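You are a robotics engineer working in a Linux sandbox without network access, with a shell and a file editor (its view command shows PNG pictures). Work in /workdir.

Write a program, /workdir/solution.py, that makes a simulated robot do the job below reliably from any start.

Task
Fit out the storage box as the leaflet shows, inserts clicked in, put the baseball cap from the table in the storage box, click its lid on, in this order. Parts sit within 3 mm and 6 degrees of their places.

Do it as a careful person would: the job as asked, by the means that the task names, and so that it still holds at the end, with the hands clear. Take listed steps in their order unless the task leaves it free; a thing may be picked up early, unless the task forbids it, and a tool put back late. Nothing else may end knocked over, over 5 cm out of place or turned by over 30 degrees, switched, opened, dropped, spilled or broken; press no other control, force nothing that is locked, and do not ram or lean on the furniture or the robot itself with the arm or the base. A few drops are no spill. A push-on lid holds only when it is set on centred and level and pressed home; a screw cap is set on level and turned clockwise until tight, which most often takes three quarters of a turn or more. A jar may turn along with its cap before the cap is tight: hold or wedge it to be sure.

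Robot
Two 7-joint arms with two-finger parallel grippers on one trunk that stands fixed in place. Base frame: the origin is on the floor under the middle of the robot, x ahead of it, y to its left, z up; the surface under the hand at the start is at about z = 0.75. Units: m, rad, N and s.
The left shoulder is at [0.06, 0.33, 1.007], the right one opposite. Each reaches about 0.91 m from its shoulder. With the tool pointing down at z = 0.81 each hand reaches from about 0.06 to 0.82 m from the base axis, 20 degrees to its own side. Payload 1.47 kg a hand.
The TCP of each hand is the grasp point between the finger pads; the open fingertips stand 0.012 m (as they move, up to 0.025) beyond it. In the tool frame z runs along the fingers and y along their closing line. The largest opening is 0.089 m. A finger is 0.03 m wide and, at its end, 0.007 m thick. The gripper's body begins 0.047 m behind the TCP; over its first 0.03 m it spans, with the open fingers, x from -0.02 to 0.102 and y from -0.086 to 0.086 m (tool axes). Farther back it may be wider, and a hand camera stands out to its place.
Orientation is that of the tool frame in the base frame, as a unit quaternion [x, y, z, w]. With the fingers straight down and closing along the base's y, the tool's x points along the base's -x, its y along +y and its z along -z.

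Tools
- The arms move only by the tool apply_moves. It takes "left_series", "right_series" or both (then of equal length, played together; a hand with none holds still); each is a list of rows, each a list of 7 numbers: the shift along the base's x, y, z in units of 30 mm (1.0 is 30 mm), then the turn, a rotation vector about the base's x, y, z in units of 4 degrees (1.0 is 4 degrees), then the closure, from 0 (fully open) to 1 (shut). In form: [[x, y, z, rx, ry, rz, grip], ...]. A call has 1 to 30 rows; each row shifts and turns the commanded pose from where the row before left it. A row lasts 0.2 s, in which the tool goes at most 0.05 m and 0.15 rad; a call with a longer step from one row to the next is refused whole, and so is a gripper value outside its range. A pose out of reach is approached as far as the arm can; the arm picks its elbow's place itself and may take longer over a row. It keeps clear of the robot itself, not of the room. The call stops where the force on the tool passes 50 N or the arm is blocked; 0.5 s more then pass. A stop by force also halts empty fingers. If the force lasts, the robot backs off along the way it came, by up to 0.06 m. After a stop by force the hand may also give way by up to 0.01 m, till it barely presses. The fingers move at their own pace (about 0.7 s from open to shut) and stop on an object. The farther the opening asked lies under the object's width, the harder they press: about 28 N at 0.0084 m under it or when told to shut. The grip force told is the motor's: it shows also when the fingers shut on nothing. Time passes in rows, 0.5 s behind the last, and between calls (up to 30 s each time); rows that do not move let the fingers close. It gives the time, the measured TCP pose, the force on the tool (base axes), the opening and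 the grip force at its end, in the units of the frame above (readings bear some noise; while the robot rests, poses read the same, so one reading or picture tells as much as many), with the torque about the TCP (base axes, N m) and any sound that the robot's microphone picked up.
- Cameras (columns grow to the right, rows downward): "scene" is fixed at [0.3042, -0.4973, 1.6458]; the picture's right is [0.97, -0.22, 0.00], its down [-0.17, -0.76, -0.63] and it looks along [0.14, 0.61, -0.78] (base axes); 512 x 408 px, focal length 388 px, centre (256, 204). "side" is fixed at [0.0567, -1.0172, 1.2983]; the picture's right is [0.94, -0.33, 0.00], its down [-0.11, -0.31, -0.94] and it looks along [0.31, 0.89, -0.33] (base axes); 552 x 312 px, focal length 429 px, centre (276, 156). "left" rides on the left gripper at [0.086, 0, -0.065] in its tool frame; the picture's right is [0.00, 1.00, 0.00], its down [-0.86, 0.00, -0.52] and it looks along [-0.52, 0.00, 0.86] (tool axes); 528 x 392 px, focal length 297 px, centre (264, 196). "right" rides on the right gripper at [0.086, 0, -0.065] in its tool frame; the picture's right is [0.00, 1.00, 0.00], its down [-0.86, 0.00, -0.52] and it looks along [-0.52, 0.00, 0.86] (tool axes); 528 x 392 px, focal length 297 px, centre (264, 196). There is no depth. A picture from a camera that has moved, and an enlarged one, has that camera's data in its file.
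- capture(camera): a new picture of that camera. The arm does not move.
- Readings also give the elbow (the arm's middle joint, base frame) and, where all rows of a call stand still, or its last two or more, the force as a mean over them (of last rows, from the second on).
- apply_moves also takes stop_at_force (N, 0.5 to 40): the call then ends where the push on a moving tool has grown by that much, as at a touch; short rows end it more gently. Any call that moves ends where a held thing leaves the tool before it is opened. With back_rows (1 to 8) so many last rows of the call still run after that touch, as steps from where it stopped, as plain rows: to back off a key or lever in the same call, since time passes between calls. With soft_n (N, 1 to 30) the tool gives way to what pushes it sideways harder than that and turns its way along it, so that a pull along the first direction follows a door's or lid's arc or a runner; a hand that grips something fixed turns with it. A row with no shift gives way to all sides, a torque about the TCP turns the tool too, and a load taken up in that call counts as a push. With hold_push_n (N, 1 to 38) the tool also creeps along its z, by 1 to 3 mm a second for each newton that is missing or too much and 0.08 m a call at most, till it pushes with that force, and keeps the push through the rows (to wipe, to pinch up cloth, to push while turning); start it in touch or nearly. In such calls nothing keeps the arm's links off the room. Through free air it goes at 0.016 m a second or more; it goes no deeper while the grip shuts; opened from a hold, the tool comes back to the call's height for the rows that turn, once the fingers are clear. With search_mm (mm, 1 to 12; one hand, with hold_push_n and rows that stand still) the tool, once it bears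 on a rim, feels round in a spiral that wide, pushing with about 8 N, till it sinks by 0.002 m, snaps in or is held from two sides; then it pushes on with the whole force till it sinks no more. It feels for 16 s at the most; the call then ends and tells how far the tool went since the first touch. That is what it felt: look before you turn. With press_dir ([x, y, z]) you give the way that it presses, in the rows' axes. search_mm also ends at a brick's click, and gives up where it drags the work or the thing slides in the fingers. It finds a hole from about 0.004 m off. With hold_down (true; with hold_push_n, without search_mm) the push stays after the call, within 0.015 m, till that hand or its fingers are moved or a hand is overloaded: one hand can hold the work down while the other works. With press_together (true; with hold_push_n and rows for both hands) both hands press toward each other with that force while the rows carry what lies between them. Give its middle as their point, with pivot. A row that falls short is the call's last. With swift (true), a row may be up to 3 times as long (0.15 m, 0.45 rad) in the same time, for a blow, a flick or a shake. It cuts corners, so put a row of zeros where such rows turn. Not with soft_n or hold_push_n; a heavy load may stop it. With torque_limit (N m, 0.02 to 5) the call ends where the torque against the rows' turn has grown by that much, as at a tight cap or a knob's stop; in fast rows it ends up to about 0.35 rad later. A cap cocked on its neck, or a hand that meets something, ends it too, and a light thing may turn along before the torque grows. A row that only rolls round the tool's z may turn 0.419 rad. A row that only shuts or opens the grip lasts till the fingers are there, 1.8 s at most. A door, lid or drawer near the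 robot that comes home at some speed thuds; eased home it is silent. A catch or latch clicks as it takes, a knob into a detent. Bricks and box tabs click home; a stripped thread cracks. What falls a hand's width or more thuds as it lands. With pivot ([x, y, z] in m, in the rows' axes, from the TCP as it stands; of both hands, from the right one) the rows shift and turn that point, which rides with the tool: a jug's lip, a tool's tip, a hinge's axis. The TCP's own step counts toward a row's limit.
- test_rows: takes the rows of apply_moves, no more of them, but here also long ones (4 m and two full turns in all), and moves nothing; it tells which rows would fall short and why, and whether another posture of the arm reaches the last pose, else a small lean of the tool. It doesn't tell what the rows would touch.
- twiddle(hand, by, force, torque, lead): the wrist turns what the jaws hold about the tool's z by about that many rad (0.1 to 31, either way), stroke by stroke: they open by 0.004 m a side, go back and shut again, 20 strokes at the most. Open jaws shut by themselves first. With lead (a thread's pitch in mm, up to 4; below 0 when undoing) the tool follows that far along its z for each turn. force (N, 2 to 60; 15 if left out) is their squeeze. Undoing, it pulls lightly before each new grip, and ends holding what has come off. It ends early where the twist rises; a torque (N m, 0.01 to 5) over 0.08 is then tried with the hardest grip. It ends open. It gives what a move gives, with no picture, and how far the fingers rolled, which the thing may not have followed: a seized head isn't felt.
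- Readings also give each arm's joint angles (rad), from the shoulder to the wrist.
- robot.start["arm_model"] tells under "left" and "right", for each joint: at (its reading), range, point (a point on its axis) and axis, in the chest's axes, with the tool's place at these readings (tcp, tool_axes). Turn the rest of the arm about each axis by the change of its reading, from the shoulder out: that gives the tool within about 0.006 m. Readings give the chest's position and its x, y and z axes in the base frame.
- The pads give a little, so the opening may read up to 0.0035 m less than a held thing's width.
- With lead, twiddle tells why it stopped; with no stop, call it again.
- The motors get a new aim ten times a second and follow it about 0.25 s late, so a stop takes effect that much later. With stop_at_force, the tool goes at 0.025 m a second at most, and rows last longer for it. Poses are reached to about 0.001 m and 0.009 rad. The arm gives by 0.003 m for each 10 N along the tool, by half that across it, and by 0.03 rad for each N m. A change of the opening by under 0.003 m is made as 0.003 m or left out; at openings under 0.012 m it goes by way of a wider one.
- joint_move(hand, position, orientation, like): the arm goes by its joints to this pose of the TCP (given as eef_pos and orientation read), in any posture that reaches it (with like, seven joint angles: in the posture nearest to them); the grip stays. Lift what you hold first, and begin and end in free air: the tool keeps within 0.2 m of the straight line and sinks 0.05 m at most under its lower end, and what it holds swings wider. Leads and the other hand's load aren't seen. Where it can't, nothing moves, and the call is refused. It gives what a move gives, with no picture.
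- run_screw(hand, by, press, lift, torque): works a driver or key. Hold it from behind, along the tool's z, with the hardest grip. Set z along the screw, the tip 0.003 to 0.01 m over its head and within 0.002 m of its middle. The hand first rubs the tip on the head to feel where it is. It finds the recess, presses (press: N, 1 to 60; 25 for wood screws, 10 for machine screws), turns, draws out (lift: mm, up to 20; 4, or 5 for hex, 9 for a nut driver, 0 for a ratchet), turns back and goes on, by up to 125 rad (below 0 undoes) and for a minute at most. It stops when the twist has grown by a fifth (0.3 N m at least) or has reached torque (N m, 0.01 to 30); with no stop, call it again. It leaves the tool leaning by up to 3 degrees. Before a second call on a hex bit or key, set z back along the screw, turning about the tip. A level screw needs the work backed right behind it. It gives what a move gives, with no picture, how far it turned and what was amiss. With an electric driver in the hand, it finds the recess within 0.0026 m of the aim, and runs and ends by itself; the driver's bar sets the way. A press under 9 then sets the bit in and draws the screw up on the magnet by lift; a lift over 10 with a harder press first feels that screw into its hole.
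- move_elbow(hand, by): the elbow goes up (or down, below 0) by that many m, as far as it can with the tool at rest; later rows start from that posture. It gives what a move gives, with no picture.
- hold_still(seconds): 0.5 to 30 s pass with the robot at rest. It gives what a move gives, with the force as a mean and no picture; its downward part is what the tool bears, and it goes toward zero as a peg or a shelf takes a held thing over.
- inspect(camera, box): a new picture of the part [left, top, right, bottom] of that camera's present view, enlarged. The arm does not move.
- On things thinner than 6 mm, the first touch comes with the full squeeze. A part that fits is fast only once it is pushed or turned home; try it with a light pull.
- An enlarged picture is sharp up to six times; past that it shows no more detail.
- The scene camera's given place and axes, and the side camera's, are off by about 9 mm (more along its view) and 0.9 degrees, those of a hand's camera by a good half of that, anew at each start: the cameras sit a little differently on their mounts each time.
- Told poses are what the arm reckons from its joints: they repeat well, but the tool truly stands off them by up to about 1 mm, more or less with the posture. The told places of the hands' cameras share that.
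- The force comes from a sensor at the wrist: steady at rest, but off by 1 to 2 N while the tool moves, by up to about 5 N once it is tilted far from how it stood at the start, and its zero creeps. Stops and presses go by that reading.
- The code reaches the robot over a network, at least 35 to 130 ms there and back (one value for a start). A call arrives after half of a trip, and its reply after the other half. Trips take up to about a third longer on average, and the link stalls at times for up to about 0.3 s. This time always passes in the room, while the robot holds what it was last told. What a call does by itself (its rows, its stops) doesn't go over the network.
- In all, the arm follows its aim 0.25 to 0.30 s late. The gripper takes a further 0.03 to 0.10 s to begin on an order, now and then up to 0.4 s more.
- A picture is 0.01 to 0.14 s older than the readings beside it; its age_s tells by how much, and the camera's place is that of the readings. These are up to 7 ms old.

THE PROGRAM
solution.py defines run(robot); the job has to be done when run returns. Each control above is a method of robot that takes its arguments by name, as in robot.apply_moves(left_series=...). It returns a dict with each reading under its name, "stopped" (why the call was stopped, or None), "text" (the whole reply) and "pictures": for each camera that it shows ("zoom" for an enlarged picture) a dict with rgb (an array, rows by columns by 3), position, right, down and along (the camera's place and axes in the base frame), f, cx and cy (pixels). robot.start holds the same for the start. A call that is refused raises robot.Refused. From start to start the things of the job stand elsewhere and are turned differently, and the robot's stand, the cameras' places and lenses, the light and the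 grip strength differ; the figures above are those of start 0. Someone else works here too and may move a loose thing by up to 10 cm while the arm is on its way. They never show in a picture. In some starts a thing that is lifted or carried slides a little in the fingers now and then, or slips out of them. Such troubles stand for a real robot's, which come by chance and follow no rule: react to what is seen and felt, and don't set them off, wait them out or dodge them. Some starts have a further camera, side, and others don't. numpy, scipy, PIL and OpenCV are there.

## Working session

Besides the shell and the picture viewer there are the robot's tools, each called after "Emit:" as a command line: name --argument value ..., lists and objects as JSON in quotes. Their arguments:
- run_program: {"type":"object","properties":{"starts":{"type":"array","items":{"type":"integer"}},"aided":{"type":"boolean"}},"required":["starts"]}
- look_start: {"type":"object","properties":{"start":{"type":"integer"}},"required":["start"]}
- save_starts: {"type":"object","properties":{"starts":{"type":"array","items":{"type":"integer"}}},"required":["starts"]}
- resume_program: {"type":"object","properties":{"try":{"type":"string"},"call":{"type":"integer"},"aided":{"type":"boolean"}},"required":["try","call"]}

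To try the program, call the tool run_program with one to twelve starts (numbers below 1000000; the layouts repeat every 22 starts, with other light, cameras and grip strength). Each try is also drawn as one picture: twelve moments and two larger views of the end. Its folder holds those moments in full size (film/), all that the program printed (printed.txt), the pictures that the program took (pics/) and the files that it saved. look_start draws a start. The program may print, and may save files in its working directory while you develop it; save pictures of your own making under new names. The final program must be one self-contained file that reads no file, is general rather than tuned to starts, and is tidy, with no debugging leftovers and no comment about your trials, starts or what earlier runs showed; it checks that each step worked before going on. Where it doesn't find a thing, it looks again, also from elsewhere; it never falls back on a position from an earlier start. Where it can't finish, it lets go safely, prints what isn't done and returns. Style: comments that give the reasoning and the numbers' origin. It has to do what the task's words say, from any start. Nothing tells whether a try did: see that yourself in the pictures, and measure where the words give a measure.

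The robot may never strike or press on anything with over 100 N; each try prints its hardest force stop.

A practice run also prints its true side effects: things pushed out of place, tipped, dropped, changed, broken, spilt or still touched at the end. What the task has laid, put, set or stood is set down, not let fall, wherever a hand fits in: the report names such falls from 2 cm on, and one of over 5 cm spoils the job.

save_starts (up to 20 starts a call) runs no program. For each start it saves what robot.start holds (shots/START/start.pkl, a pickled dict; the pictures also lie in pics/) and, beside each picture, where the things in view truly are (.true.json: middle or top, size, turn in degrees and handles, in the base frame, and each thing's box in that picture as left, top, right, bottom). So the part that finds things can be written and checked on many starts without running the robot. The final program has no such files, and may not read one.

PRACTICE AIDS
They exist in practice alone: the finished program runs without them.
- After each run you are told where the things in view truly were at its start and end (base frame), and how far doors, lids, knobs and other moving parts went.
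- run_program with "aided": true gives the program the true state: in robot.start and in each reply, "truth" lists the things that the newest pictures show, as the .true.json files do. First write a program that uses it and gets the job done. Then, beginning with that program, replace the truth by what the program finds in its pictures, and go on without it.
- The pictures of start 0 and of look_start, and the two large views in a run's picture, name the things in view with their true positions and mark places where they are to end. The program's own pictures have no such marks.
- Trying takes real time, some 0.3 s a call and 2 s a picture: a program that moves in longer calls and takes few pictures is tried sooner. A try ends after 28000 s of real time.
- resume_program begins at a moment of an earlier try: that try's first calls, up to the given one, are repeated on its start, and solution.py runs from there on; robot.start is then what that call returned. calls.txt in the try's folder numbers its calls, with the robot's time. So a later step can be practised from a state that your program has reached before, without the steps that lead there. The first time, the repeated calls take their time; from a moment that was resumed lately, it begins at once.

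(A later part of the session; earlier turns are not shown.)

Emit:
run_program --starts '[27,29,31,33,35,37,39,41,43,44,45,47]' --aided true

```text
start 27: the program ran to its end; ended at 1471 s after 936 calls; force stops 0; side effects: none; picture: runs/041_start27/film.png
truly, at the start (base frame, m): storage box middle [0.62, 0.198, 0.8], turned -91.0 degrees; crown support middle [0.512, -0.113, 0.779], turned -127.0 degrees; brim rest middle [0.402, -0.42, 0.768], turned -59.0 degrees; cedar ring middle [0.359, -0.323, 0.766], turned -91.0 degrees; drying capsule middle [0.486, -0.359, 0.768], turned 168.0 degrees; cedar ring middle [0.429, -0.325, 0.766], turned -91.0 degrees; drying capsule middle [0.516, -0.404, 0.768], turned 160.0 degrees; baseball cap middle [0.712, -0.056, 0.775], its own corners [[0.571, 0.016, 0.76], [0.578, -0.124, 0.803], [0.79, -0.13, 0.76], [0.784, -0.001, 0.752]], 71% lying open; storage box top [0.62, 0.198, 0.753], turned -91.0 degrees; box lid middle [0.573, 0.513, 0.758], turned -93.0 degrees; cap storage board middle [0.431, -0.2, 0.754], turned -91.0 degrees
truly, at the end (base frame, m): storage box middle [0.641, 0.182, 0.8], turned -91.0 degrees; crown support middle [0.642, 0.186, 0.774], turned -90.0 degrees; brim rest middle [0.543, 0.186, 0.765], turned -91.0 degrees; cedar ring middle [0.65, 0.186, 0.763], turned -71.0 degrees; drying capsule middle [0.606, 0.186, 0.77], turned -5.0 degrees; cedar ring middle [0.734, 0.186, 0.763], turned -35.0 degrees; drying capsule middle [0.692, 0.186, 0.77], turned -133.0 degrees; baseball cap middle [0.657, 0.191, 0.789], its own corners [[0.508, 0.225, 0.771], [0.561, 0.092, 0.755], [0.743, 0.15, 0.772], [0.699, 0.225, 0.756]], 57% lying open; storage box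 top [0.641, 0.182, 0.753], turned -91.0 degrees; box lid middle [0.641, 0.182, 0.85], turned -91.0 degrees; cap storage leaflet middle [0.934, 0.228, 0.883], turned -91.0 degrees; cap brush middle [0.559, -0.728, 0.766], turned -62.0 degrees
INJECT Support [125.  -0. 150.]
laying in the crown support: injected slip
INJECT Ring [ 26.  -3. 129.]
fitting a cedar ring: injected slip
INJECT Capsule [  0. -35. 141.]
fitting a drying capsule: injected slip
fitting a drying capsule: the drying capsule doesn't click in this way up
fitting a drying capsule: the drying capsule doesn't click in this way up
end

start 29: the program ran to its end; ended at 979 s after 646 calls; force stops 0; side effects: none; picture: runs/041_start29/film.png
truly, at the start (base frame, m): storage box middle [0.619, 0.294, 0.8], turned -88.0 degrees; crown support middle [0.54, 0.047, 0.78], turned -96.0 degrees; brim rest middle [0.432, -0.334, 0.768], turned -156.0 degrees; cedar ring middle [0.493, -0.253, 0.766], turned 120.0 degrees; drying capsule middle [0.549, -0.296, 0.768], turned -64.0 degrees; cedar ring middle [0.562, -0.112, 0.766], turned -90.0 degrees; drying capsule middle [0.382, -0.123, 0.768], turned -44.0 degrees; baseball cap middle [0.766, 0.047, 0.774], its own corners [[0.629, 0.127, 0.779], [0.634, -0.018, 0.783], [0.843, -0.033, 0.765], [0.835, 0.097, 0.759]], 68% lying open; storage box top [0.619, 0.294, 0.753], turned -88.0 degrees; box lid middle [0.556, 0.606, 0.758], turned -90.0 degrees; cap storage board middle [0.466, -0.094, 0.754], turned -84.0 degrees
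truly, at the end (base frame, m): storage box middle [0.634, 0.287, 0.8], turned -88.0 degrees; crown support middle [0.634, 0.288, 0.774], turned -88.0 degrees; brim rest middle [0.537, 0.284, 0.765], turned 92.0 degrees; cedar ring middle [0.726, 0.291, 0.763], turned 168.0 degrees; drying capsule middle [0.684, 0.29, 0.77], turned -94.0 degrees; cedar ring middle [0.642, 0.288, 0.763], turned 4.0 degrees; drying capsule middle [0.598, 0.287, 0.77], turned 170.0 degrees; baseball cap middle [0.646, 0.272, 0.79], its own corners [[0.55, 0.354, 0.766], [0.546, 0.21, 0.771], [0.657, 0.223, 0.763], [0.699, 0.321, 0.765]], 50% lying open; storage box top [0.634, 0.287, 0.753], turned -88.0 degrees; box lid middle [0.634, 0.287, 0.85], turned -88.0 degrees; cap brush middle [0.609, -0.628, 0.766], turned -62.0 degrees; cap storage leaflet middle [0.931, 0.271, 0.883], turned -86.0 degrees; lint roller roll middle [0.622, -0.807, 0.776], turned to 0.0 degrees (shut 0.0, open 360.0)
truly, parts that move: lint roller roll turns from 0 (shut) to 360 (open) degrees: 0 at the start, 0 to 0 on the way, 0 at the end
INJECT Rest [ -4. -98.  70.]
fitting a brim rest: injected slip
fitting a brim rest: the brim rest is no longer where it was
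INJECT Ring [  0.  10. 129.]
fitting a cedar ring: injected slip
INJECT Cap [146.  89. 274.]
putting in the cap: injected slip
end

start 31: the program ran to its end; ended at 1701 s after 995 calls; force stops 0; side effects: cap box/cap is still touched; picture: runs/041_start31/film.png
truly, at the start (base frame, m): storage box middle [0.457, 0.299, 0.8], turned -90.0 degrees; crown support middle [0.4, 0.08, 0.779], turned 91.0 degrees; brim rest middle [0.294, -0.309, 0.768], turned -45.0 degrees; cedar ring middle [0.272, -0.2, 0.766], turned -92.0 degrees; drying capsule middle [0.408, -0.243, 0.768], turned 54.0 degrees; cedar ring middle [0.407, -0.331, 0.763], turned -1.0 degrees; drying capsule middle [0.345, -0.199, 0.768], turned -114.0 degrees; baseball cap middle [0.66, 0.045, 0.766], its own corners [[0.522, 0.125, 0.766], [0.525, -0.022, 0.757], [0.74, -0.03, 0.768], [0.734, 0.101, 0.756]], 73% lying open; storage box top [0.457, 0.299, 0.753], turned -90.0 degrees; box lid middle [0.405, 0.613, 0.758], turned -92.0 degrees; cap storage board middle [0.346, -0.077, 0.754], turned -92.0 degrees
truly, at the end (base frame, m): storage box middle [0.456, 0.341, 0.8], turned -72.0 degrees; crown support middle [0.456, 0.341, 0.774], turned -72.0 degrees; brim rest middle [0.363, 0.309, 0.765], turned 109.0 degrees; cedar ring middle [0.464, 0.343, 0.763], turned 17.0 degrees; drying capsule middle [0.503, 0.356, 0.77], turned -84.0 degrees; cedar ring middle [0.543, 0.37, 0.763], turned 107.0 degrees; drying capsule middle [0.422, 0.329, 0.77], turned -95.0 degrees; baseball cap middle [0.579, 0.213, 0.767], its own corners [[0.432, 0.168, 0.758], [0.54, 0.07, 0.753], [0.656, 0.246, 0.753], [0.593, 0.269, 0.8]], 59% lying open; storage box top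 [0.456, 0.341, 0.753], turned -72.0 degrees; box lid middle [0.39, 0.652, 0.758], turned -90.0 degrees; cap brush middle [0.509, -0.628, 0.766], turned -62.0 degrees; lint roller roll middle [0.522, -0.807, 0.776], turned to 0.0 degrees (shut 0.0, open 360.0); lint roller middle [0.515, -0.858, 0.776], turned 82.0 degrees; sponge middle [0.69, -0.685, 0.766]
truly, parts that move: lint roller roll turns from 0 (shut) to 360 (open) degrees: 0 at the start, 0 to 0 on the way, 0 at the end
s much as was asked; the commanded pose now lies on the row's line, as far along as the tool got)
INJECT Rest [ -2. -98. 128.]
fitting a brim rest: injected slip
fitting a brim rest: the support is no longer where it was
fitting a drying capsule: the drying capsule doesn't click in this way up
fitting a drying capsule: the drying capsule doesn't click in this way up
INJECT Cap [ 94.  64. 276.]
putting in the cap: injected slip
putting in the cap: the left hand stopped 9 mm short (stopped in row 8 (left hand): the force on the tool changed by as much as was asked; the commanded pose now lies on the row's line, as far along as the tool got)
putting in the cap: the left hand stopped 8 mm short (stopped in row 8 (left hand): the force on the tool changed by as much as was asked; the commanded pose now lies on the row's line, as far along as the tool got)
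putting in the cap: the left hand stopped 9 mm short (stopped in row 8 (left hand): the force on the tool changed by as much as was asked; the commanded pose now lies on the row's line, as far along as the tool got)
putting in the cap: the fingers caught no cloth
putting in the cap: the fingers caught no cloth
putting in the cap: the fingers caught no cloth
FAILED putting in the cap
clicking the lid on: the left hand stopped 30 mm short (out of reach)
clicking the lid on: the left hand stopped 36 mm short (out of reach)
clicking the lid on: the left hand stopped 37 mm short (out of reach)
clicking the lid on: the left hand stopped 37 mm short (out of reach)
clicking the lid on: the left hand stopped 39 mm short (out of reach)
 line 1724, in fingertips_on
    return left.pose.t[2] - tool.t[2] if left.touch(0.022) else None
                                         ~~~~~~~~~~^^^^^^^
  File "solution.py", line 2197, in g
    try: r=f(self,*a,**k)
           ~^^^^^^^^^^^^^
  File "solution.py", line 1057, in touch
    self.shift(-0.002 * UP, settle=2)
    ~~~~~~~~~~^^^^^^^^^^^^^^^^^^^^^^^
  File "solution.py", line 971, in shift
    self.play([np.r_[np.divide(by, count), 0, 0, 0]] * count, settle, **options)
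    ~~~~~~~~~^^^^^^^^^^^^^^^^^^^^^^^^^^^^^^^^^^^^^^^^^^^^^^^^^^^^^^^^^^^^^^^^^^^
  File "solution.py", line 962, in play
    self.note(self.robot.apply_moves(**call, **options))
              ~~~~~~~~~~~~~~~~~~~~~~^^^^^^^^^^^^^^^^^^^
  File "solution.py", line 2175, in f
    if T[0]>LIMIT: raise RuntimeError('dev time limit')
                   ^^^^^^^^^^^^^^^^^^^^^^^^^^^^^^^^^^^^
RuntimeError: dev time limit

start 33: the program ran to its end; ended at 1466 s after 965 calls; force stops 0; side effects: none; picture: runs/041_start33/film.png
truly, at the start (base frame, m): storage box middle [0.649, 0.302, 0.8], turned -90.0 degrees; crown support middle [0.458, 0.009, 0.779], turned -5.0 degrees; brim rest middle [0.398, -0.324, 0.768], turned -39.0 degrees; cedar ring middle [0.364, -0.216, 0.766], turned -89.0 degrees; drying capsule middle [0.52, -0.326, 0.768], turned 12.0 degrees; cedar ring middle [0.434, -0.214, 0.766], turned -89.0 degrees; drying capsule middle [0.479, -0.264, 0.768], turned -70.0 degrees; baseball cap middle [0.759, 0.046, 0.764], its own corners [[0.622, 0.127, 0.753], [0.624, -0.02, 0.752], [0.838, -0.03, 0.77], [0.834, 0.101, 0.756]], 72% lying open; storage box top [0.649, 0.302, 0.753], turned -90.0 degrees; box lid middle [0.597, 0.616, 0.758], turned -92.0 degrees; cap storage board middle [0.432, -0.089, 0.754], turned -89.0 degrees
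truly, at the end (base frame, m): storage box middle [0.669, 0.339, 0.8], turned -92.0 degrees; crown support middle [0.67, 0.336, 0.774], turned -92.0 degrees; brim rest middle [0.572, 0.339, 0.765], turned -92.0 degrees; cedar ring middle [0.762, 0.332, 0.763], turned -32.0 degrees; drying capsule middle [0.72, 0.334, 0.77], turned -180.0 degrees; cedar ring middle [0.678, 0.335, 0.763], turned 131.0 degrees; drying capsule middle [0.634, 0.337, 0.77], turned -103.0 degrees; baseball cap middle [0.733, 0.155, 0.762], its own corners [[0.577, 0.156, 0.753], [0.65, 0.029, 0.752], [0.839, 0.135, 0.759], [0.768, 0.237, 0.774]], 72% lying open; storage box top [0.669, 0.339, 0.753], turned -92.0 degrees; box lid middle [0.669, 0.339, 0.85], turned -92.0 degrees; cap brush middle [0.609, -0.628, 0.766], turned -62.0 degrees; cap storage leaflet middle [0.973, 0.238, 0.883], turned -91.0 degrees
INJECT Support [170. -65. 148.]
laying in the crown support: injected slip
fitting a cedar ring: the fingers missed the cedar ring
INJECT Ring [ 55. -13. 135.]
fitting a cedar ring: injected slip
fitting a cedar ring: the fingers missed the cedar ring
fitting a cedar ring: the cedar ring doesn't click in this way up
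fitting a drying capsule: the drying capsule doesn't click in this way up
INJECT Cap [116.  63. 274.]
putting in the cap: injected slip
putting in the cap: the fingers caught no cloth
putting in the cap: the fingers caught no cloth
putting in the cap: the fingers caught no cloth
FAILED putting in the cap
end

start 35: the program ran to its end; ended at 1608 s after 1039 calls; force stops 0; side effects: none; picture: runs/041_start35/film.png
truly, at the start (base frame, m): storage box middle [0.613, 0.258, 0.8], turned -88.0 degrees; crown support middle [0.418, -0.041, 0.779], turned 1.0 degrees; brim rest middle [0.345, -0.329, 0.768], turned 170.0 degrees; cedar ring middle [0.356, -0.236, 0.766], turned -57.0 degrees; drying capsule middle [0.509, -0.342, 0.768], turned 127.0 degrees; cedar ring middle [0.42, -0.248, 0.766], turned -89.0 degrees; drying capsule middle [0.485, -0.286, 0.768], turned -143.0 degrees; baseball cap middle [0.709, -0.004, 0.764], its own corners [[0.572, 0.077, 0.753], [0.574, -0.07, 0.752], [0.788, -0.08, 0.77], [0.784, 0.051, 0.755]], 73% lying open; storage box top [0.613, 0.258, 0.753], turned -88.0 degrees; box lid middle [0.55, 0.57, 0.758], turned -90.0 degrees; cap storage board middle [0.418, -0.123, 0.754], turned -89.0 degrees
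truly, at the end (base frame, m): storage box middle [0.629, 0.246, 0.8], turned -89.0 degrees; crown support middle [0.628, 0.25, 0.774], turned -88.0 degrees; brim rest middle [0.53, 0.247, 0.765], turned -89.0 degrees; cedar ring middle [0.636, 0.25, 0.763], turned 16.0 degrees; drying capsule middle [0.678, 0.251, 0.77], turned -95.0 degrees; cedar ring middle [0.72, 0.252, 0.763], turned -29.0 degrees; drying capsule middle [0.592, 0.248, 0.77], turned 156.0 degrees; baseball cap middle [0.641, 0.258, 0.79], its own corners [[0.489, 0.28, 0.77], [0.553, 0.152, 0.755], [0.749, 0.232, 0.798], [0.684, 0.282, 0.756]], 58% lying open; storage box top [0.629, 0.246, 0.753], turned -89.0 degrees; box lid middle [0.629, 0.246, 0.85], turned -90.0 degrees; cap brush middle [0.559, -0.678, 0.766], turned -62.0 degrees; cap storage leaflet middle [0.919, 0.372, 0.883], turned -90.0 degrees
INJECT Support [ 55. -56. 148.]
laying in the crown support: injected slip
laying in the crown support, letting go: the left hand stopped 8 mm short (stopped in row 21 (left hand): the force on the tool changed by as much as was asked; the commanded pose now lies on the row's line, as far along as the tool got)
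INJECT Rest [ 109. -133.  135.]
fitting a brim rest: injected slip
fitting a brim rest: the fingers missed the brim rest
fitting a brim rest: neither hand can get at the brim rest
fitting a brim rest: the fingers missed the brim rest
INJECT Ring [103. -48. 135.]
fitting a cedar ring: injected slip
fitting a cedar ring: what the left hand held has slipped out
fitting a cedar ring: the cedar ring doesn't click in this way up
fitting a drying capsule: the drying capsule doesn't click in this way up
end

start 37: the program ran to its end; ended at 1328 s after 836 calls; force stops 0; side effects: none; picture: runs/041_start37/film.png
truly, at the start (base frame, m): storage box middle [0.613, 0.308, 0.8], turned -88.0 degrees; crown support middle [0.366, 0.017, 0.779], turned 1.0 degrees; brim rest middle [0.346, -0.323, 0.768], turned 145.0 degrees; cedar ring middle [0.472, -0.308, 0.766], turned -108.0 degrees; drying capsule middle [0.384, -0.219, 0.768], turned -176.0 degrees; cedar ring middle [0.323, -0.183, 0.766], turned 173.0 degrees; drying capsule middle [0.537, -0.171, 0.76], turned -18.0 degrees; baseball cap middle [0.709, 0.046, 0.764], its own corners [[0.572, 0.127, 0.753], [0.574, -0.02, 0.752], [0.788, -0.03, 0.77], [0.784, 0.101, 0.755]], 73% lying open; storage box top [0.613, 0.308, 0.753], turned -88.0 degrees; box lid middle [0.55, 0.62, 0.758], turned -90.0 degrees; cap storage board middle [0.415, -0.085, 0.754], turned -90.0 degrees
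truly, at the end (base frame, m): storage box middle [0.632, 0.306, 0.8], turned -88.0 degrees; crown support middle [0.632, 0.306, 0.774], turned -88.0 degrees; brim rest middle [0.534, 0.302, 0.765], turned 92.0 degrees; cedar ring middle [0.724, 0.309, 0.763], turned -46.0 degrees; drying capsule middle [0.596, 0.304, 0.77], turned -7.0 degrees; cedar ring middle [0.64, 0.306, 0.763], turned -166.0 degrees; drying capsule middle [0.807, 0.234, 0.76], turned 19.0 degrees; baseball cap middle [0.642, 0.309, 0.791], its own corners [[0.497, 0.346, 0.769], [0.546, 0.212, 0.757], [0.745, 0.291, 0.792], [0.688, 0.349, 0.783]], 56% lying open; storage box top [0.632, 0.306, 0.753], turned -88.0 degrees; box lid middle [0.632, 0.306, 0.85], turned -89.0 degrees; cap brush middle [0.559, -0.628, 0.766], turned -62.0 degrees; cap storage leaflet middle [0.919, 0.325, 0.883], turned -92.0 degrees
truly, parts that move: lint roller roll turns from 0 (shut) to 360 (open) degrees: 0 at the start, 0 to 0 on the way, 0 at the end
INJECT Support [ 95. -23. 148.]
laying in the crown support: injected slip
laying in the crown support, letting go: the left hand stopped 9 mm short (stopped in row 21 (left hand): the force on the tool changed by as much as was asked; the commanded pose now lies on the row's line, as far along as the tool got)
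fitting a cedar ring: what the left hand held has slipped out
INJECT Capsule [111. -76. 147.]
fitting a drying capsule: injected slip
fitting a drying capsule: the drying capsule is no longer where it was
fitting a drying capsule: the drying capsule doesn't click in this way up
fitting a drying capsule: what the right hand held has slipped out
fitting a drying capsule: neither hand can get at the drying capsule
fitting a drying capsule: neither hand can get at the drying capsule
fitting a drying capsule: neither hand can get at the drying capsule
FAILED fitting a drying capsule
checking the inserts: neither hand can get at the drying capsule
checking the inserts: neither hand can get at the drying capsule
checking the inserts: neither hand can get at the drying capsule
FAILED checking the inserts
end

start 39: the program ran to its end; ended at 1700 s after 1039 calls; force stops 0; side effects: none; picture: runs/041_start39/film.png
truly, at the start (base frame, m): storage box middle [0.604, 0.359, 0.8], turned -88.0 degrees; crown support middle [0.457, 0.112, 0.779], turned 88.0 degrees; brim rest middle [0.322, -0.21, 0.768], turned -45.0 degrees; cedar ring middle [0.469, -0.139, 0.766], turned 180.0 degrees; drying capsule middle [0.541, -0.116, 0.76], turned 22.0 degrees; cedar ring middle [0.41, -0.146, 0.766], turned -157.0 degrees; drying capsule middle [0.505, -0.238, 0.768], turned -139.0 degrees; baseball cap middle [0.711, 0.096, 0.768], its own corners [[0.573, 0.176, 0.767], [0.576, 0.029, 0.765], [0.79, 0.02, 0.764], [0.785, 0.151, 0.754]], 72% lying open; storage box top [0.604, 0.359, 0.753], turned -88.0 degrees; box lid middle [0.541, 0.671, 0.758], turned -90.0 degrees; cap storage board middle [0.419, -0.021, 0.754], turned -90.0 degrees
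truly, at the end (base frame, m): storage box middle [0.611, 0.386, 0.8], turned -72.0 degrees; crown support middle [0.611, 0.387, 0.774], turned -72.0 degrees; brim rest middle [0.517, 0.357, 0.765], turned 108.0 degrees; cedar ring middle [0.619, 0.389, 0.763], turned -110.0 degrees; drying capsule middle [0.577, 0.376, 0.77], turned -30.0 degrees; cedar ring middle [0.698, 0.415, 0.763], turned -79.0 degrees; drying capsule middle [0.658, 0.402, 0.77], turned 138.0 degrees; baseball cap middle [0.634, 0.383, 0.794], its own corners [[0.489, 0.406, 0.771], [0.554, 0.28, 0.763], [0.709, 0.375, 0.756], [0.689, 0.431, 0.782]], 54% lying open; storage box top [0.611, 0.386, 0.753], turned -72.0 degrees; box lid middle [0.512, 0.709, 0.758], turned -88.0 degrees; cap brush middle [0.559, -0.578, 0.766], turned -62.0 degrees
truly, parts that move: lint roller roll turns from 0 (shut) to 360 (open) degrees: 0 at the start, 0 to 0 on the way, 0 at the end
INJECT Rest [ -2. -98.  56.]
fitting a brim rest: injected slip
fitting a brim rest: the support is no longer where it was
INJECT Ring [  0.  10. 129.]
fitting a cedar ring: injected slip
fitting a drying capsule: the drying capsule doesn't click in this way up
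fitting a drying capsule: the drying capsule doesn't click in this way up
INJECT Cap [ 23.  43. 276.]
putting in the cap: injected slip
clicking the lid on: the left hand stopped 33 mm short (out of reach)
clicking the lid on: the left hand stopped 34 mm short (out of reach)
clicking the lid on: the left hand stopped 34 mm short (out of reach)
clicking the lid on: the left hand stopped 35 mm short (out of reach)
clicking the lid on: the left hand stopped 37 mm short (out of reach)
r=f(self,*a,**k)
           ~^^^^^^^^^^^^^
  File "solution.py", line 1946, in lay_lid
    left.repose(tool.shifted(back + 0.21 * UP), SIDEWAYS)
    ~~~~~~~~~~~^^^^^^^^^^^^^^^^^^^^^^^^^^^^^^^^^^^^^^^^^^
  File "solution.py", line 2197, in g
    try: r=f(self,*a,**k)
           ~^^^^^^^^^^^^^
  File "solution.py", line 1026, in repose
    self.note(self.robot.joint_move(hand=self.side, position=list(target.t), like=list(angles),
              ~~~~~~~~~~~~~~~~~~~~~^^^^^^^^^^^^^^^^^^^^^^^^^^^^^^^^^^^^^^^^^^^^^^^^^^^^^^^^^^^^
                                    orientation=list(Rotation.from_matrix(target.R).as_quat())))
                                    ^^^^^^^^^^^^^^^^^^^^^^^^^^^^^^^^^^^^^^^^^^^^^^^^^^^^^^^^^^^
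  File "solution.py", line 2175, in f
    if T[0]>LIMIT: raise RuntimeError('dev time limit')
                   ^^^^^^^^^^^^^^^^^^^^^^^^^^^^^^^^^^^^
RuntimeError: dev time limit

start 41: the program ran to its end; ended at 1701 s after 1163 calls; force stops 0; side effects: store support on the floor; store cedar0 on the floor; picture: runs/041_start41/film.png
truly, at the start (base frame, m): storage box middle [0.663, 0.258, 0.8], turned -88.0 degrees; crown support middle [0.497, -0.036, 0.779], turned -2.0 degrees; brim rest middle [0.389, -0.367, 0.768], turned 24.0 degrees; cedar ring middle [0.395, -0.26, 0.766], turned -90.0 degrees; drying capsule middle [0.344, -0.151, 0.76], turned 163.0 degrees; cedar ring middle [0.448, -0.261, 0.766], turned -3.0 degrees; drying capsule middle [0.65, -0.351, 0.76], turned -25.0 degrees; baseball cap middle [0.759, -0.004, 0.764], its own corners [[0.622, 0.077, 0.753], [0.624, -0.07, 0.752], [0.838, -0.08, 0.77], [0.834, 0.051, 0.755]], 73% lying open; storage box top [0.663, 0.258, 0.753], turned -88.0 degrees; box lid middle [0.6, 0.57, 0.758], turned -90.0 degrees; cap storage board middle [0.465, -0.135, 0.754], turned -90.0 degrees
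truly, at the end (base frame, m): storage box middle [0.721, 0.259, 0.8], turned -97.0 degrees; crown support middle [0.098, -0.312, 0.021], turned -71.0 degrees; brim rest middle [0.308, 0.044, 0.76], turned -19.0 degrees; cedar ring middle [0.106, -0.309, 0.01], turned -115.0 degrees; drying capsule middle [0.35, -0.16, 0.76], turned 175.0 degrees; cedar ring middle [0.125, -0.112, 0.064], turned 87.0 degrees; drying capsule middle [0.65, -0.351, 0.76], turned -25.0 degrees; baseball cap middle [0.759, -0.004, 0.764], its own corners [[0.622, 0.077, 0.753], [0.624, -0.07, 0.752], [0.838, -0.08, 0.77], [0.834, 0.051, 0.755]], 73% lying open; storage box top [0.721, 0.259, 0.753], turned -97.0 degrees; box lid middle [0.6, 0.57, 0.758], turned -90.0 degrees; cap brush middle [0.609, -0.678, 0.766], turned -62.0 degrees
s far along as the tool got)
INJECT Rest [  41. -115.  135.]
fitting a brim rest: injected slip
fitting a brim rest: the left hand stopped 24 mm short (stopped in row 6 (left hand): the force on the tool changed by as much as was asked; the commanded pose now lies on the row's line, as far along as the tool got)
fitting a brim rest: the left hand stopped 13 mm short (stopped in row 9 (left hand): the force on the tool changed by as much as was asked; the commanded pose now lies on the row's line, as far along as the tool got)
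fitting a brim rest: the support is no longer where it was
fitting a brim rest: what the left hand held has slipped out
fitting a brim rest: what the left hand held has slipped out
fitting a brim rest: the left hand stopped 65 mm short (out of reach)
fitting a brim rest: the left hand stopped 64 mm short (out of reach)
fitting a brim rest: the cap is nowhere to be seen
fitting a brim rest: the cap is nowhere to be seen
fitting a brim rest: the left hand stopped 53 mm short (out of reach)
fitting a brim rest: the cap is nowhere to be seen
fitting a brim rest: the cap is nowhere to be seen
fitting a brim rest: the left hand stopped 82 mm short (out of reach)
FAILED fitting a brim rest
fitting a cedar ring: the support is no longer where it was
INJECT Ring [-123.  115.  135.]
fitting a cedar ring: injected slip
fitting a cedar ring: what the left hand held has slipped out
fitting a cedar ring: the cedar ring is not felt in its seat
fitting a cedar ring: the crown support is nowhere to be seen
fitting a cedar ring: the crown support is nowhere to be seen
min(TRAVEL, self.pose.t[2]) - 0.02 else 0.03, within)
    ~~~~~~~~~^^^^^^^^^^^^^^^^^^^^^^^^^^^^^^^^^^^^^^^^^^^^^^^^^^^^^^^^^^^^^^^^^^^^^^^^^^^^^^^^^^^^^
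  File "solution.py", line 1007, in move
    self.follow(self.line_to(target, pace), **options)
    ~~~~~~~~~~~^^^^^^^^^^^^^^^^^^^^^^^^^^^^^^^^^^^^^^^
  File "solution.py", line 2144, in follow
    return _follow(self,poses,**k)
  File "solution.py", line 994, in follow
    self.play(map(step_between, poses, poses[1:]), settle=1, **options)
    ~~~~~~~~~^^^^^^^^^^^^^^^^^^^^^^^^^^^^^^^^^^^^^^^^^^^^^^^^^^^^^^^^^^
  File "solution.py", line 962, in play
    self.note(self.robot.apply_moves(**call, **options))
              ~~~~~~~~~~~~~~~~~~~~~~^^^^^^^^^^^^^^^^^^^
  File "solution.py", line 2175, in f
    if T[0]>LIMIT: raise RuntimeError('dev time limit')
                   ^^^^^^^^^^^^^^^^^^^^^^^^^^^^^^^^^^^^
RuntimeError: dev time limit

start 43: the program ran to its end; ended at 1405 s after 1077 calls; force stops 0; side effects: none; picture: runs/041_start43/film.png
truly, at the start (base frame, m): storage box middle [0.663, 0.408, 0.8], turned -88.0 degrees; crown support middle [0.557, 0.102, 0.779], turned 45.0 degrees; brim rest middle [0.359, -0.224, 0.765], turned -86.0 degrees; cedar ring middle [0.365, -0.122, 0.764], turned 54.0 degrees; drying capsule middle [0.544, -0.115, 0.773], turned -92.0 degrees; cedar ring middle [0.492, -0.134, 0.766], turned -140.0 degrees; drying capsule middle [0.552, -0.182, 0.768], turned 169.0 degrees; baseball cap middle [0.761, 0.147, 0.767], its own corners [[0.624, 0.227, 0.753], [0.625, 0.08, 0.762], [0.839, 0.072, 0.769], [0.836, 0.202, 0.754]], 73% lying open; storage box top [0.663, 0.408, 0.753], turned -88.0 degrees; box lid middle [0.6, 0.72, 0.758], turned -90.0 degrees; cap storage board middle [0.476, 0.013, 0.754], turned -92.0 degrees
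truly, at the end (base frame, m): storage box middle [0.679, 0.4, 0.8], turned -87.0 degrees; crown support middle [0.679, 0.401, 0.774], turned -87.0 degrees; brim rest middle [0.639, 0.278, 0.76], turned -172.0 degrees; cedar ring middle [0.771, 0.406, 0.763], turned 61.0 degrees; drying capsule middle [0.643, 0.4, 0.77], turned -44.0 degrees; cedar ring middle [0.687, 0.402, 0.763], turned 172.0 degrees; drying capsule middle [0.729, 0.404, 0.77], turned 164.0 degrees; baseball cap middle [0.734, 0.385, 0.794], its own corners [[0.588, 0.397, 0.774], [0.643, 0.289, 0.853], [0.819, 0.329, 0.767], [0.782, 0.456, 0.786]], 60% lying open; storage box top [0.679, 0.4, 0.753], turned -87.0 degrees; box lid middle [0.679, 0.4, 0.852], turned -87.0 degrees; cap brush middle [0.609, -0.528, 0.766], turned -62.0 degrees; cap storage leaflet middle [0.971, 0.403, 0.883], turned -90.0 degrees; lint roller roll middle [0.622, -0.707, 0.776], turned to 0.0 degrees (shut 0.0, open 360.0); lint roller middle [0.615, -0.758, 0.776], turned 82.0 degrees
truly, parts that move: lint roller roll turns from 0 (shut) to 360 (open) degrees: 0 at the start, 0 to 0 on the way, 0 at the end
fitting a brim rest: the brim rest is no longer where it was
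INJECT Rest [ 134. -148.  135.]
fitting a brim rest: injected slip
fitting a brim rest: neither hand can get at the brim rest
fitting a brim rest: neither hand can get at the brim rest
fitting a brim rest: neither hand can get at the brim rest
FAILED fitting a brim rest
INJECT Ring [ 0. 10. 68.]
fitting a cedar ring: injected slip
checking the inserts: neither hand can get at the brim rest
checking the inserts: neither hand can get at the brim rest
checking the inserts: neither hand can get at the brim rest
FAILED checking the inserts
INJECT Cap [ 24.  47. 276.]
putting in the cap: injected slip
putting in the cap: the left hand stopped 104 mm short (out of reach)
putting in the cap: the left hand stopped 47 mm short (out of reach)
putting in the cap: the left hand stopped 106 mm short (out of reach)
putting in the cap: the left hand stopped 214 mm short (out of reach)
putting in the cap: the left hand stopped 142 mm short (out of reach)
putting in the cap: the cap is nowhere to be seen
putting in the cap: the left hand stopped 17 mm short (out of reach)
putting in the cap: the left hand stopped 49 mm short (out of reach)
putting in the cap: the left hand stopped 53 mm short (out of reach)
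putting in the cap: the cap is nowhere to be seen
putting in the cap: the left hand stopped 74 mm short (out of reach)
putting in the cap: the cap is nowhere to be seen
putting in the cap: the cap is nowhere to be seen
FAILED putting in the cap
end

start 44: the program ran to its end; ended at 1328 s after 868 calls; force stops 0; side effects: none; picture: runs/041_start44/film.png
truly, at the start (base frame, m): storage box middle [0.652, 0.4, 0.8], turned -90.0 degrees; crown support middle [0.503, 0.097, 0.779], turned -41.0 degrees; brim rest middle [0.39, -0.218, 0.768], turned 0.0 degrees; cedar ring middle [0.387, -0.114, 0.766], turned -89.0 degrees; drying capsule middle [0.552, -0.114, 0.768], turned 98.0 degrees; cedar ring middle [0.467, -0.126, 0.766], turned -17.0 degrees; drying capsule middle [0.509, -0.277, 0.76], turned 45.0 degrees; baseball cap middle [0.766, 0.153, 0.766], its own corners [[0.63, 0.236, 0.754], [0.63, 0.09, 0.758], [0.843, 0.073, 0.77], [0.841, 0.204, 0.754]], 72% lying open; storage box top [0.652, 0.4, 0.753], turned -90.0 degrees; box lid middle [0.597, 0.713, 0.758], turned -91.0 degrees; cap storage board middle [0.455, 0.012, 0.754], turned -89.0 degrees
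truly, at the end (base frame, m): storage box middle [0.665, 0.434, 0.8], turned -74.0 degrees; crown support middle [0.665, 0.433, 0.774], turned -74.0 degrees; brim rest middle [0.57, 0.406, 0.765], turned 106.0 degrees; cedar ring middle [0.672, 0.435, 0.763], turned -13.0 degrees; drying capsule middle [0.63, 0.423, 0.77], turned 179.0 degrees; cedar ring middle [0.753, 0.457, 0.763], turned 45.0 degrees; drying capsule middle [0.713, 0.446, 0.77], turned -91.0 degrees; baseball cap middle [0.724, 0.266, 0.762], its own corners [[0.569, 0.237, 0.753], [0.665, 0.126, 0.752], [0.834, 0.263, 0.763], [0.743, 0.351, 0.777]], 72% lying open; storage box top [0.665, 0.434, 0.753], turned -74.0 degrees; box lid middle [0.665, 0.434, 0.85], turned -74.0 degrees; cap brush middle [0.609, -0.528, 0.766], turned -62.0 degrees; cap storage leaflet middle [0.974, 0.47, 0.883], turned -86.0 degrees
INJECT Rest [ -2. -98.  91.]
fitting a brim rest: injected slip
fitting a brim rest: the support is no longer where it was
INJECT Capsule [ 73. -83. 147.]
fitting a drying capsule: injected slip
fitting a drying capsule: the drying capsule doesn't click in this way up
INJECT Cap [108.  38. 275.]
putting in the cap: injected slip
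putting in the cap: the fingers caught no cloth
putting in the cap: the fingers caught no cloth
putting in the cap: the fingers caught no cloth
FAILED putting in the cap
end

start 45: the program ran to its end; ended at 1301 s after 843 calls; force stops 0; side effects: none; picture: runs/041_start45/film.png
truly, at the start (base frame, m): storage box middle [0.663, 0.208, 0.8], turned -88.0 degrees; crown support middle [0.536, -0.069, 0.779], turned 111.0 degrees; brim rest middle [0.441, -0.383, 0.768], turned -176.0 degrees; cedar ring middle [0.405, -0.318, 0.766], turned -72.0 degrees; drying capsule middle [0.543, -0.332, 0.768], turned 6.0 degrees; cedar ring middle [0.461, -0.297, 0.766], turned -91.0 degrees; drying capsule middle [0.579, -0.361, 0.76], turned 8.0 degrees; baseball cap middle [0.761, -0.054, 0.771], its own corners [[0.623, 0.027, 0.768], [0.624, -0.12, 0.764], [0.839, -0.131, 0.764], [0.835, 0.0, 0.753]], 72% lying open; storage box top [0.663, 0.208, 0.753], turned -88.0 degrees; box lid middle [0.6, 0.52, 0.758], turned -90.0 degrees; cap storage board middle [0.464, -0.172, 0.754], turned -91.0 degrees
truly, at the end (base frame, m): storage box middle [0.679, 0.201, 0.8], turned -89.0 degrees; crown support middle [0.679, 0.202, 0.774], turned -89.0 degrees; brim rest middle [0.581, 0.2, 0.765], turned 91.0 degrees; cedar ring middle [0.771, 0.204, 0.763], turned -9.0 degrees; drying capsule middle [0.643, 0.201, 0.77], turned 101.0 degrees; cedar ring middle [0.687, 0.202, 0.763], turned -1.0 degrees; drying capsule middle [0.729, 0.203, 0.77], turned 168.0 degrees; baseball cap middle [0.7, 0.189, 0.784], its own corners [[0.56, 0.257, 0.77], [0.57, 0.114, 0.758], [0.788, 0.123, 0.763], [0.766, 0.243, 0.793]], 69% lying open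; storage box top [0.679, 0.201, 0.753], turned -89.0 degrees; box lid middle [0.679, 0.201, 0.85], turned -89.0 degrees; cap storage leaflet middle [0.98, 0.278, 0.883], turned -92.0 degrees; cap brush middle [0.609, -0.728, 0.766], turned -62.0 degrees
INJECT Support [ 93. -29. 148.]
laying in the crown support: injected slip
laying in the crown support, letting go: the left hand stopped 9 mm short (stopped in row 21 (left hand): the force on the tool changed by as much as was asked; the commanded pose now lies on the row's line, as far along as the tool got)
INJECT Ring [  0.  10. 129.]
fitting a cedar ring: injected slip
fitting a drying capsule: the drying capsule doesn't click in this way up
fitting a drying capsule: what the left hand held has slipped out
fitting a drying capsule: what the left hand held has slipped out
fitting a drying capsule: what the right hand held has slipped out
INJECT Cap [ 12.  48. 276.]
putting in the cap: injected slip
end

start 47: the program ran to its end; ended at 1702 s after 1098 calls; force stops 0; side effects: none; picture: runs/041_start47/film.png
truly, at the start (base frame, m): storage box middle [0.613, 0.358, 0.8], turned -88.0 degrees; crown support middle [0.477, 0.045, 0.779], turned 113.0 degrees; brim rest middle [0.404, -0.266, 0.768], turned 156.0 degrees; cedar ring middle [0.368, -0.158, 0.766], turned -15.0 degrees; drying capsule middle [0.55, -0.223, 0.76], turned 3.0 degrees; cedar ring middle [0.448, -0.181, 0.766], turned 91.0 degrees; drying capsule middle [0.48, -0.117, 0.768], turned 67.0 degrees; baseball cap middle [0.711, 0.097, 0.769], its own corners [[0.573, 0.177, 0.76], [0.575, 0.031, 0.767], [0.79, 0.021, 0.766], [0.786, 0.151, 0.754]], 73% lying open; storage box top [0.613, 0.358, 0.753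], turned -88.0 degrees; box lid middle [0.55, 0.67, 0.758], turned -90.0 degrees; cap storage board middle [0.415, -0.022, 0.754], turned -87.0 degrees
truly, at the end (base frame, m): storage box middle [0.619, 0.382, 0.8], turned -73.0 degrees; crown support middle [0.618, 0.382, 0.774], turned -73.0 degrees; brim rest middle [0.524, 0.353, 0.765], turned -73.0 degrees; cedar ring middle [0.626, 0.385, 0.763], turned 61.0 degrees; drying capsule middle [0.666, 0.397, 0.77], turned 17.0 degrees; cedar ring middle [0.706, 0.41, 0.763], turned 167.0 degrees; drying capsule middle [0.584, 0.372, 0.77], turned -128.0 degrees; baseball cap middle [0.668, 0.38, 0.79], its own corners [[0.516, 0.396, 0.774], [0.57, 0.27, 0.816], [0.769, 0.345, 0.778], [0.709, 0.447, 0.778]], 62% lying open; storage box top [0.619, 0.382, 0.753], turned -73.0 degrees; box lid middle [0.531, 0.707, 0.758], turned -90.0 degrees; cap brush middle [0.559, -0.578, 0.766], turned -62.0 degrees; lint roller roll middle [0.572, -0.757, 0.776], turned to 0.0 degrees (shut 0.0, open 360.0); cap storage leaflet middle [0.922, 0.403, 0.883], turned -89.0 degrees
truly, parts that move: lint roller roll turns from 0 (shut) to 360 (open) degrees: 0 at the start, 0 to 0 on the way, 0 at the end
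INJECT Support [151. -54. 148.]
laying in the crown support: injected slip
INJECT Rest [ -2. -97.  69.]
fitting a brim rest: injected slip
fitting a brim rest: the support is no longer where it was
fitting a drying capsule: the drying capsule doesn't click in this way up
INJECT Cap [ 36.  45. 276.]
putting in the cap: injected slip
putting in the cap: the cap is nowhere to be seen
putting in the cap: the left hand stopped 75 mm short (out of reach)
putting in the cap: the left hand stopped 108 mm short (out of reach)
putting in the cap: the left hand stopped 174 mm short (out of reach)
putting in the cap: the left hand stopped 107 mm short (out of reach)
putting in the cap: the cap is nowhere to be seen
putting in the cap: the cap is nowhere to be seen
putting in the cap: the cap is nowhere to be seen
FAILED putting in the cap
clicking the lid on: the left hand stopped 30 mm short (out of reach)
clicking the lid on: the left hand stopped 29 mm short (out of reach)
clicking the lid on: the left hand stopped 31 mm short (out of reach)
clicking the lid on: the left hand stopped 32 mm short (out of reach)
clicking the lid on: the left hand stopped 31 mm short (out of reach)
min(TRAVEL, self.pose.t[2]) - 0.02 else 0.03, within)
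    ~~~~~~~~~^^^^^^^^^^^^^^^^^^^^^^^^^^^^^^^^^^^^^^^^^^^^^^^^^^^^^^^^^^^^^^^^^^^^^^^^^^^^^^^^^^^^^
  File "solution.py", line 1007, in move
    self.follow(self.line_to(target, pace), **options)
    ~~~~~~~~~~~^^^^^^^^^^^^^^^^^^^^^^^^^^^^^^^^^^^^^^^
  File "solution.py", line 2144, in follow
    return _follow(self,poses,**k)
  File "solution.py", line 994, in follow
    self.play(map(step_between, poses, poses[1:]), settle=1, **options)
    ~~~~~~~~~^^^^^^^^^^^^^^^^^^^^^^^^^^^^^^^^^^^^^^^^^^^^^^^^^^^^^^^^^^
  File "solution.py", line 962, in play
    self.note(self.robot.apply_moves(**call, **options))
              ~~~~~~~~~~~~~~~~~~~~~~^^^^^^^^^^^^^^^^^^^
  File "solution.py", line 2175, in f
    if T[0]>LIMIT: raise RuntimeError('dev time limit')
                   ^^^^^^^^^^^^^^^^^^^^^^^^^^^^^^^^^^^^
RuntimeError: dev time limit
```

```bash
cd /workdir
for s in 27 35 33; do echo == $s; grep -n -A400 '==== step 8' runs/041_start$s/trace.txt | grep -E 'PIC|====' | sed -E 's/ +/ /g' | grep -oE '^[0-9]+[-:] ?[0-9]+|====.*|(age box|support) \[[^]]*\] y[-0-9.]*' | tr '\n' ' ' | fold -w 220; echo; done
```

```text
== 27
1405: 777 ==== step 8 centring the crown support 1433- 796 age box [0.635, 0.182, 0.8] y-91.0 support [0.636, 0.186, 0.774] y-90.0 1436- 796 ==== step 9 putting in the cap 1444- 799 1449- 802 1472- 820 1476- 820 ==== ste
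p 10 clicking the lid on 1485- 823 1488- 825 1490- 826 1521- 842 1523- 843 1554- 867 1576- 880 age box [0.641, 0.182, 0.8] y-91.0 support [0.641, 0.186, 0.774] y-90.0 1639- 916 
== 35
1690: 910 ==== step 8 centring the crown support 1720- 931 age box [0.623, 0.246, 0.8] y-89.0 support [0.622, 0.249, 0.774] y-88.0 1723- 931 ==== step 9 putting in the cap 1731- 934 1736- 937 1759- 955 1763- 955 ==== ste
p 10 clicking the lid on 1772- 958 1775- 960 1777- 961 1810- 979 1812- 980 1843-1004 1865-1017 age box [0.628, 0.246, 0.8] y-89.0 support [0.628, 0.25, 0.774] y-88.0 
== 33
1337: 728 ==== step 8 centring the crown support 1363- 745 age box [0.658, 0.295, 0.8] y-90.0 support [0.659, 0.295, 0.774] y-90.0 1366- 745 ==== step 9 putting in the cap 1374- 748 1379- 751 1406- 767 1414- 772 1433- 78
2 age box [0.654, 0.315, 0.8] y-89.0 support [0.656, 0.311, 0.774] y-89.0 1441- 787 1462- 798 age box [0.654, 0.317, 0.8] y-89.0 support [0.656, 0.313, 0.774] y-89.0 1470- 803 1485- 811 ==== step 10 clicking the lid on 1
494- 814 1496- 815 1527- 831 1529- 832 1559- 855 1581- 868 1603- 881 age box [0.665, 0.318, 0.8] y-88.0 support [0.666, 0.314, 0.774] y-89.0 1625- 894 age box [0.666, 0.329, 0.8] y-91.0 support [0.667, 0.325, 0.774] y-92
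.0 1647- 907 age box [0.667, 0.332, 0.8] y-92.0 support [0.668, 0.328, 0.774] y-93.0 1701- 943 age box [0.669, 0.339, 0.8] y-92.0 support [0.669, 0.336, 0.774] y-92.0 
```

```bash
cd /workdir && grep -A32 '==== step 8' runs/041_start27/trace.txt | sed -E 's/ +/ /g' | cut -c1-150; grep -A32 '==== step 8' runs/041_start35/trace.txt | sed -E 's/ +/ /g' | cut -c1-150 | sed -n 5,24p
```

```text
 777 1202.3 ==== step 8 centring the crown support
 777 1202.3 > centre_support
 778 1204.2 . l apply 1 [0.5887 0.1888 1.0097] F [-0.2 0.5 0.7] g 0.0464 0.1 ['stops so far: 1']
 778 1204.2 > reach_down left P([0.6335 0.1882 0.7834] yaw -0.1 tilt 155.0) . 0.0010
 778 1204.2 > repose P([0.6335 0.1882 0.96 ] yaw -0.1 tilt 155.0)
 779 1205.3 . l joint 0 [0.6337 0.1885 0.9597] F [-0.3 0.7 0.5] g 0.0464 0.1 ['stops so far: 1']
 780 1208.8 . l apply 14 [0.6334 0.1881 0.808 ] F [0. 0.4 0.9] g 0.0464 0.0 ['stops so far: 1']
 781 1210.7 . l apply 6 [0.6333 0.1886 0.7833] F [-0.1 0.5 0.8] g 0.0464 0.1 ['stops so far: 1']
 782 1211.7 . l apply 1 [0.6337 0.1884 0.7839] F [0.1 0.5 2.2] g 0.0365 24.8 ['stops so far: 1']
 783 1213.8 . l apply 7 [0.6332 0.1782 0.784 ] F [-0.5 0.7 1. ] g 0.0365 24.7 ['stops so far: 1']
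 784 1215.2 . l apply 4 [0.6342 0.1822 0.7839] F [-0.1 0.3 0.7] g 0.0365 25.2 ['stops so far: 1']
 785 1217.1 . l apply 6 [0.6442 0.182 0.7839] F [-1.1 0.4 0.7] g 0.0365 24.6 ['stops so far: 1']
 786 1218.5 . l apply 4 [0.6405 0.1828 0.784 ] F [-0.4 0.4 0.6] g 0.0365 25.0 ['stops so far: 1']
 787 1219.6 . l apply 2 [0.6401 0.1821 0.7839] F [0.5 1.4 2.7] g 0.0365 24.8 ['stops so far: 1']
 788 1220.7 . l apply 2 [0.6398 0.1818 0.7839] F [-0.1 1. 3.1] g 0.0365 24.9 ['stops so far: 1']
 789 1221.7 . l apply 2 [0.6401 0.1812 0.7838] F [-1.1 0.1 3.1] g 0.0365 25.3 ['stops so far: 1']
 789 1221.7 > release left 0.0470
 790 1222.8 . l apply 1 [0.6404 0.1827 0.7829] F [-0.2 0.6 0.5] g 0.0477 0.1 ['stops so far: 1']
 791 1225.0 . l apply 8 [0.6403 0.182 0.8279] F [-0.1 0.7 0.2] g 0.0477 0.0 ['stops so far: 1']
 792 1227.1 . l apply 7 [0.6403 0.1824 0.9609] F [-0.3 0.7 0.6] g 0.0477 0.0 ['stops so far: 1']
 793 1228.3 . l apply 1 [0.6406 0.1823 0.9601] F [0. 0.3 0.7] g 0.0887 0.1 ['stops so far: 1']
 793 1228.3 > locate_box
 793 1228.3 > locate_support [0.6297 0.1882 0.7515]
 793 1228.3 > search crown support . [0.6297 0.1882 0.7515] 0.3600 left
 793 1228.3 > look_at [0.6297 0.1882 0.7515] 0.3600 left
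 793 1228.3 > repose P([0.5894 0.1882 1.0097] yaw 0.0 tilt 148.8)
 794 1229.5 . l joint 0 [0.5893 0.1886 1.0102] F [-0.3 0.6 0.4] g 0.0887 0.1 ['stops so far: 1']
 795 1230.6 . l apply 2 [0.5898 0.1874 1.0087] F [-0.3 0.6 0.7] g 0.0887 0.1 ['stops so far: 1']
 796 1230.6 PIC 77 left age box [0.635, 0.182, 0.8] y-91.0 t0; support [0.636, 0.186, 0.774] y-90.0 t0; im rest [0.537, 0.185, 0.765] y-90.0 t0; ar ri
 796 1230.6 < search P([0.6361 0.1841 0.7515] yaw -90.2 tilt 0.2)
 796 1230.6 < locate_support SupportP([0.6361 0.1841 0.7515] yaw -90.2 tilt 0.2)0.00
 796 1230.6 ==== step 9 putting in the cap
 796 1230.6 > put_cap
 911 1380.2 > repose P([0.621 0.2509 0.96 ] yaw 1.2 tilt 155.0)
 912 1381.4 . l joint 0 [0.6214 0.2506 0.9602] F [ 0.3 -0.2 -1. ] g 0.0476 0.0 ['stops so far: 1']
 913 1384.8 . l apply 14 [0.621 0.2514 0.8062] F [ 0.4 0.2 -0.9] g 0.0476 0.0 ['stops so far: 1']
 914 1386.7 . l apply 6 [0.6214 0.2502 0.7829] F [ 0.2 0.2 -1.3] g 0.0476 0.1 ['stops so far: 1']
 915 1387.8 . l apply 2 [0.6207 0.2507 0.783 ] F [ 0.4 0.1 -1.2] g 0.0476 0.0 ['stops so far: 1']
 916 1388.8 . l apply 1 [0.6207 0.2509 0.7834] F [ 0.3 0.5 -0.4] g 0.038 27.8 ['stops so far: 1']
 917 1390.9 . l apply 7 [0.6208 0.2414 0.7835] F [0.3 1.5 1.8] g 0.038 28.2 ['stops so far: 1']
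 918 1392.1 . l apply 3 [0.6205 0.2432 0.7835] F [ 1. -1. 1.5] g 0.038 27.9 ['stops so far: 1']
 919 1393.2 . l apply 2 [0.6205 0.2444 0.7833] F [ 0.6 -1. 1.5] g 0.038 27.7 ['stops so far: 1']
 920 1394.2 . l apply 2 [0.6206 0.2457 0.7834] F [-0.3 -0.7 2.4] g 0.038 27.4 ['stops so far: 1']
 921 1395.3 . l apply 2 [0.6208 0.2457 0.7834] F [-1. 0.1 2.3] g 0.038 28.3 ['stops so far: 1']
 922 1397.1 . l apply 6 [0.631 0.2461 0.7836] F [-1.8 0.5 2.8] g 0.038 27.9 ['stops so far: 1']
 923 1398.6 . l apply 4 [0.6278 0.2455 0.7836] F [1.5 0.8 1.2] g 0.038 28.0 ['stops so far: 1']
 924 1399.6 . l apply 2 [0.6268 0.2456 0.7834] F [ 1.5 -0.1 1.3] g 0.038 28.2 ['stops so far: 1']
 924 1399.6 > release left 0.0470
 925 1400.7 . l apply 1 [0.6262 0.2455 0.7827] F [ 0.5 -0.2 -0.3] g 0.0467 0.0 ['stops so far: 1']
 926 1402.9 . l apply 8 [0.6264 0.2458 0.8272] F [ 0.4 0. -1.3] g 0.0467 0.1 ['stops so far: 1']
 927 1405.0 . l apply 7 [0.6261 0.2455 0.9601] F [ 0.2 0.2 -1.4] g 0.0467 0.0 ['stops so far: 1']
 928 1406.2 . l apply 1 [0.6262 0.2455 0.9599] F [ 0.1 0.2 -1.2] g 0.0887 0.1 ['stops so far: 1']
 928 1406.2 > locate_box
```

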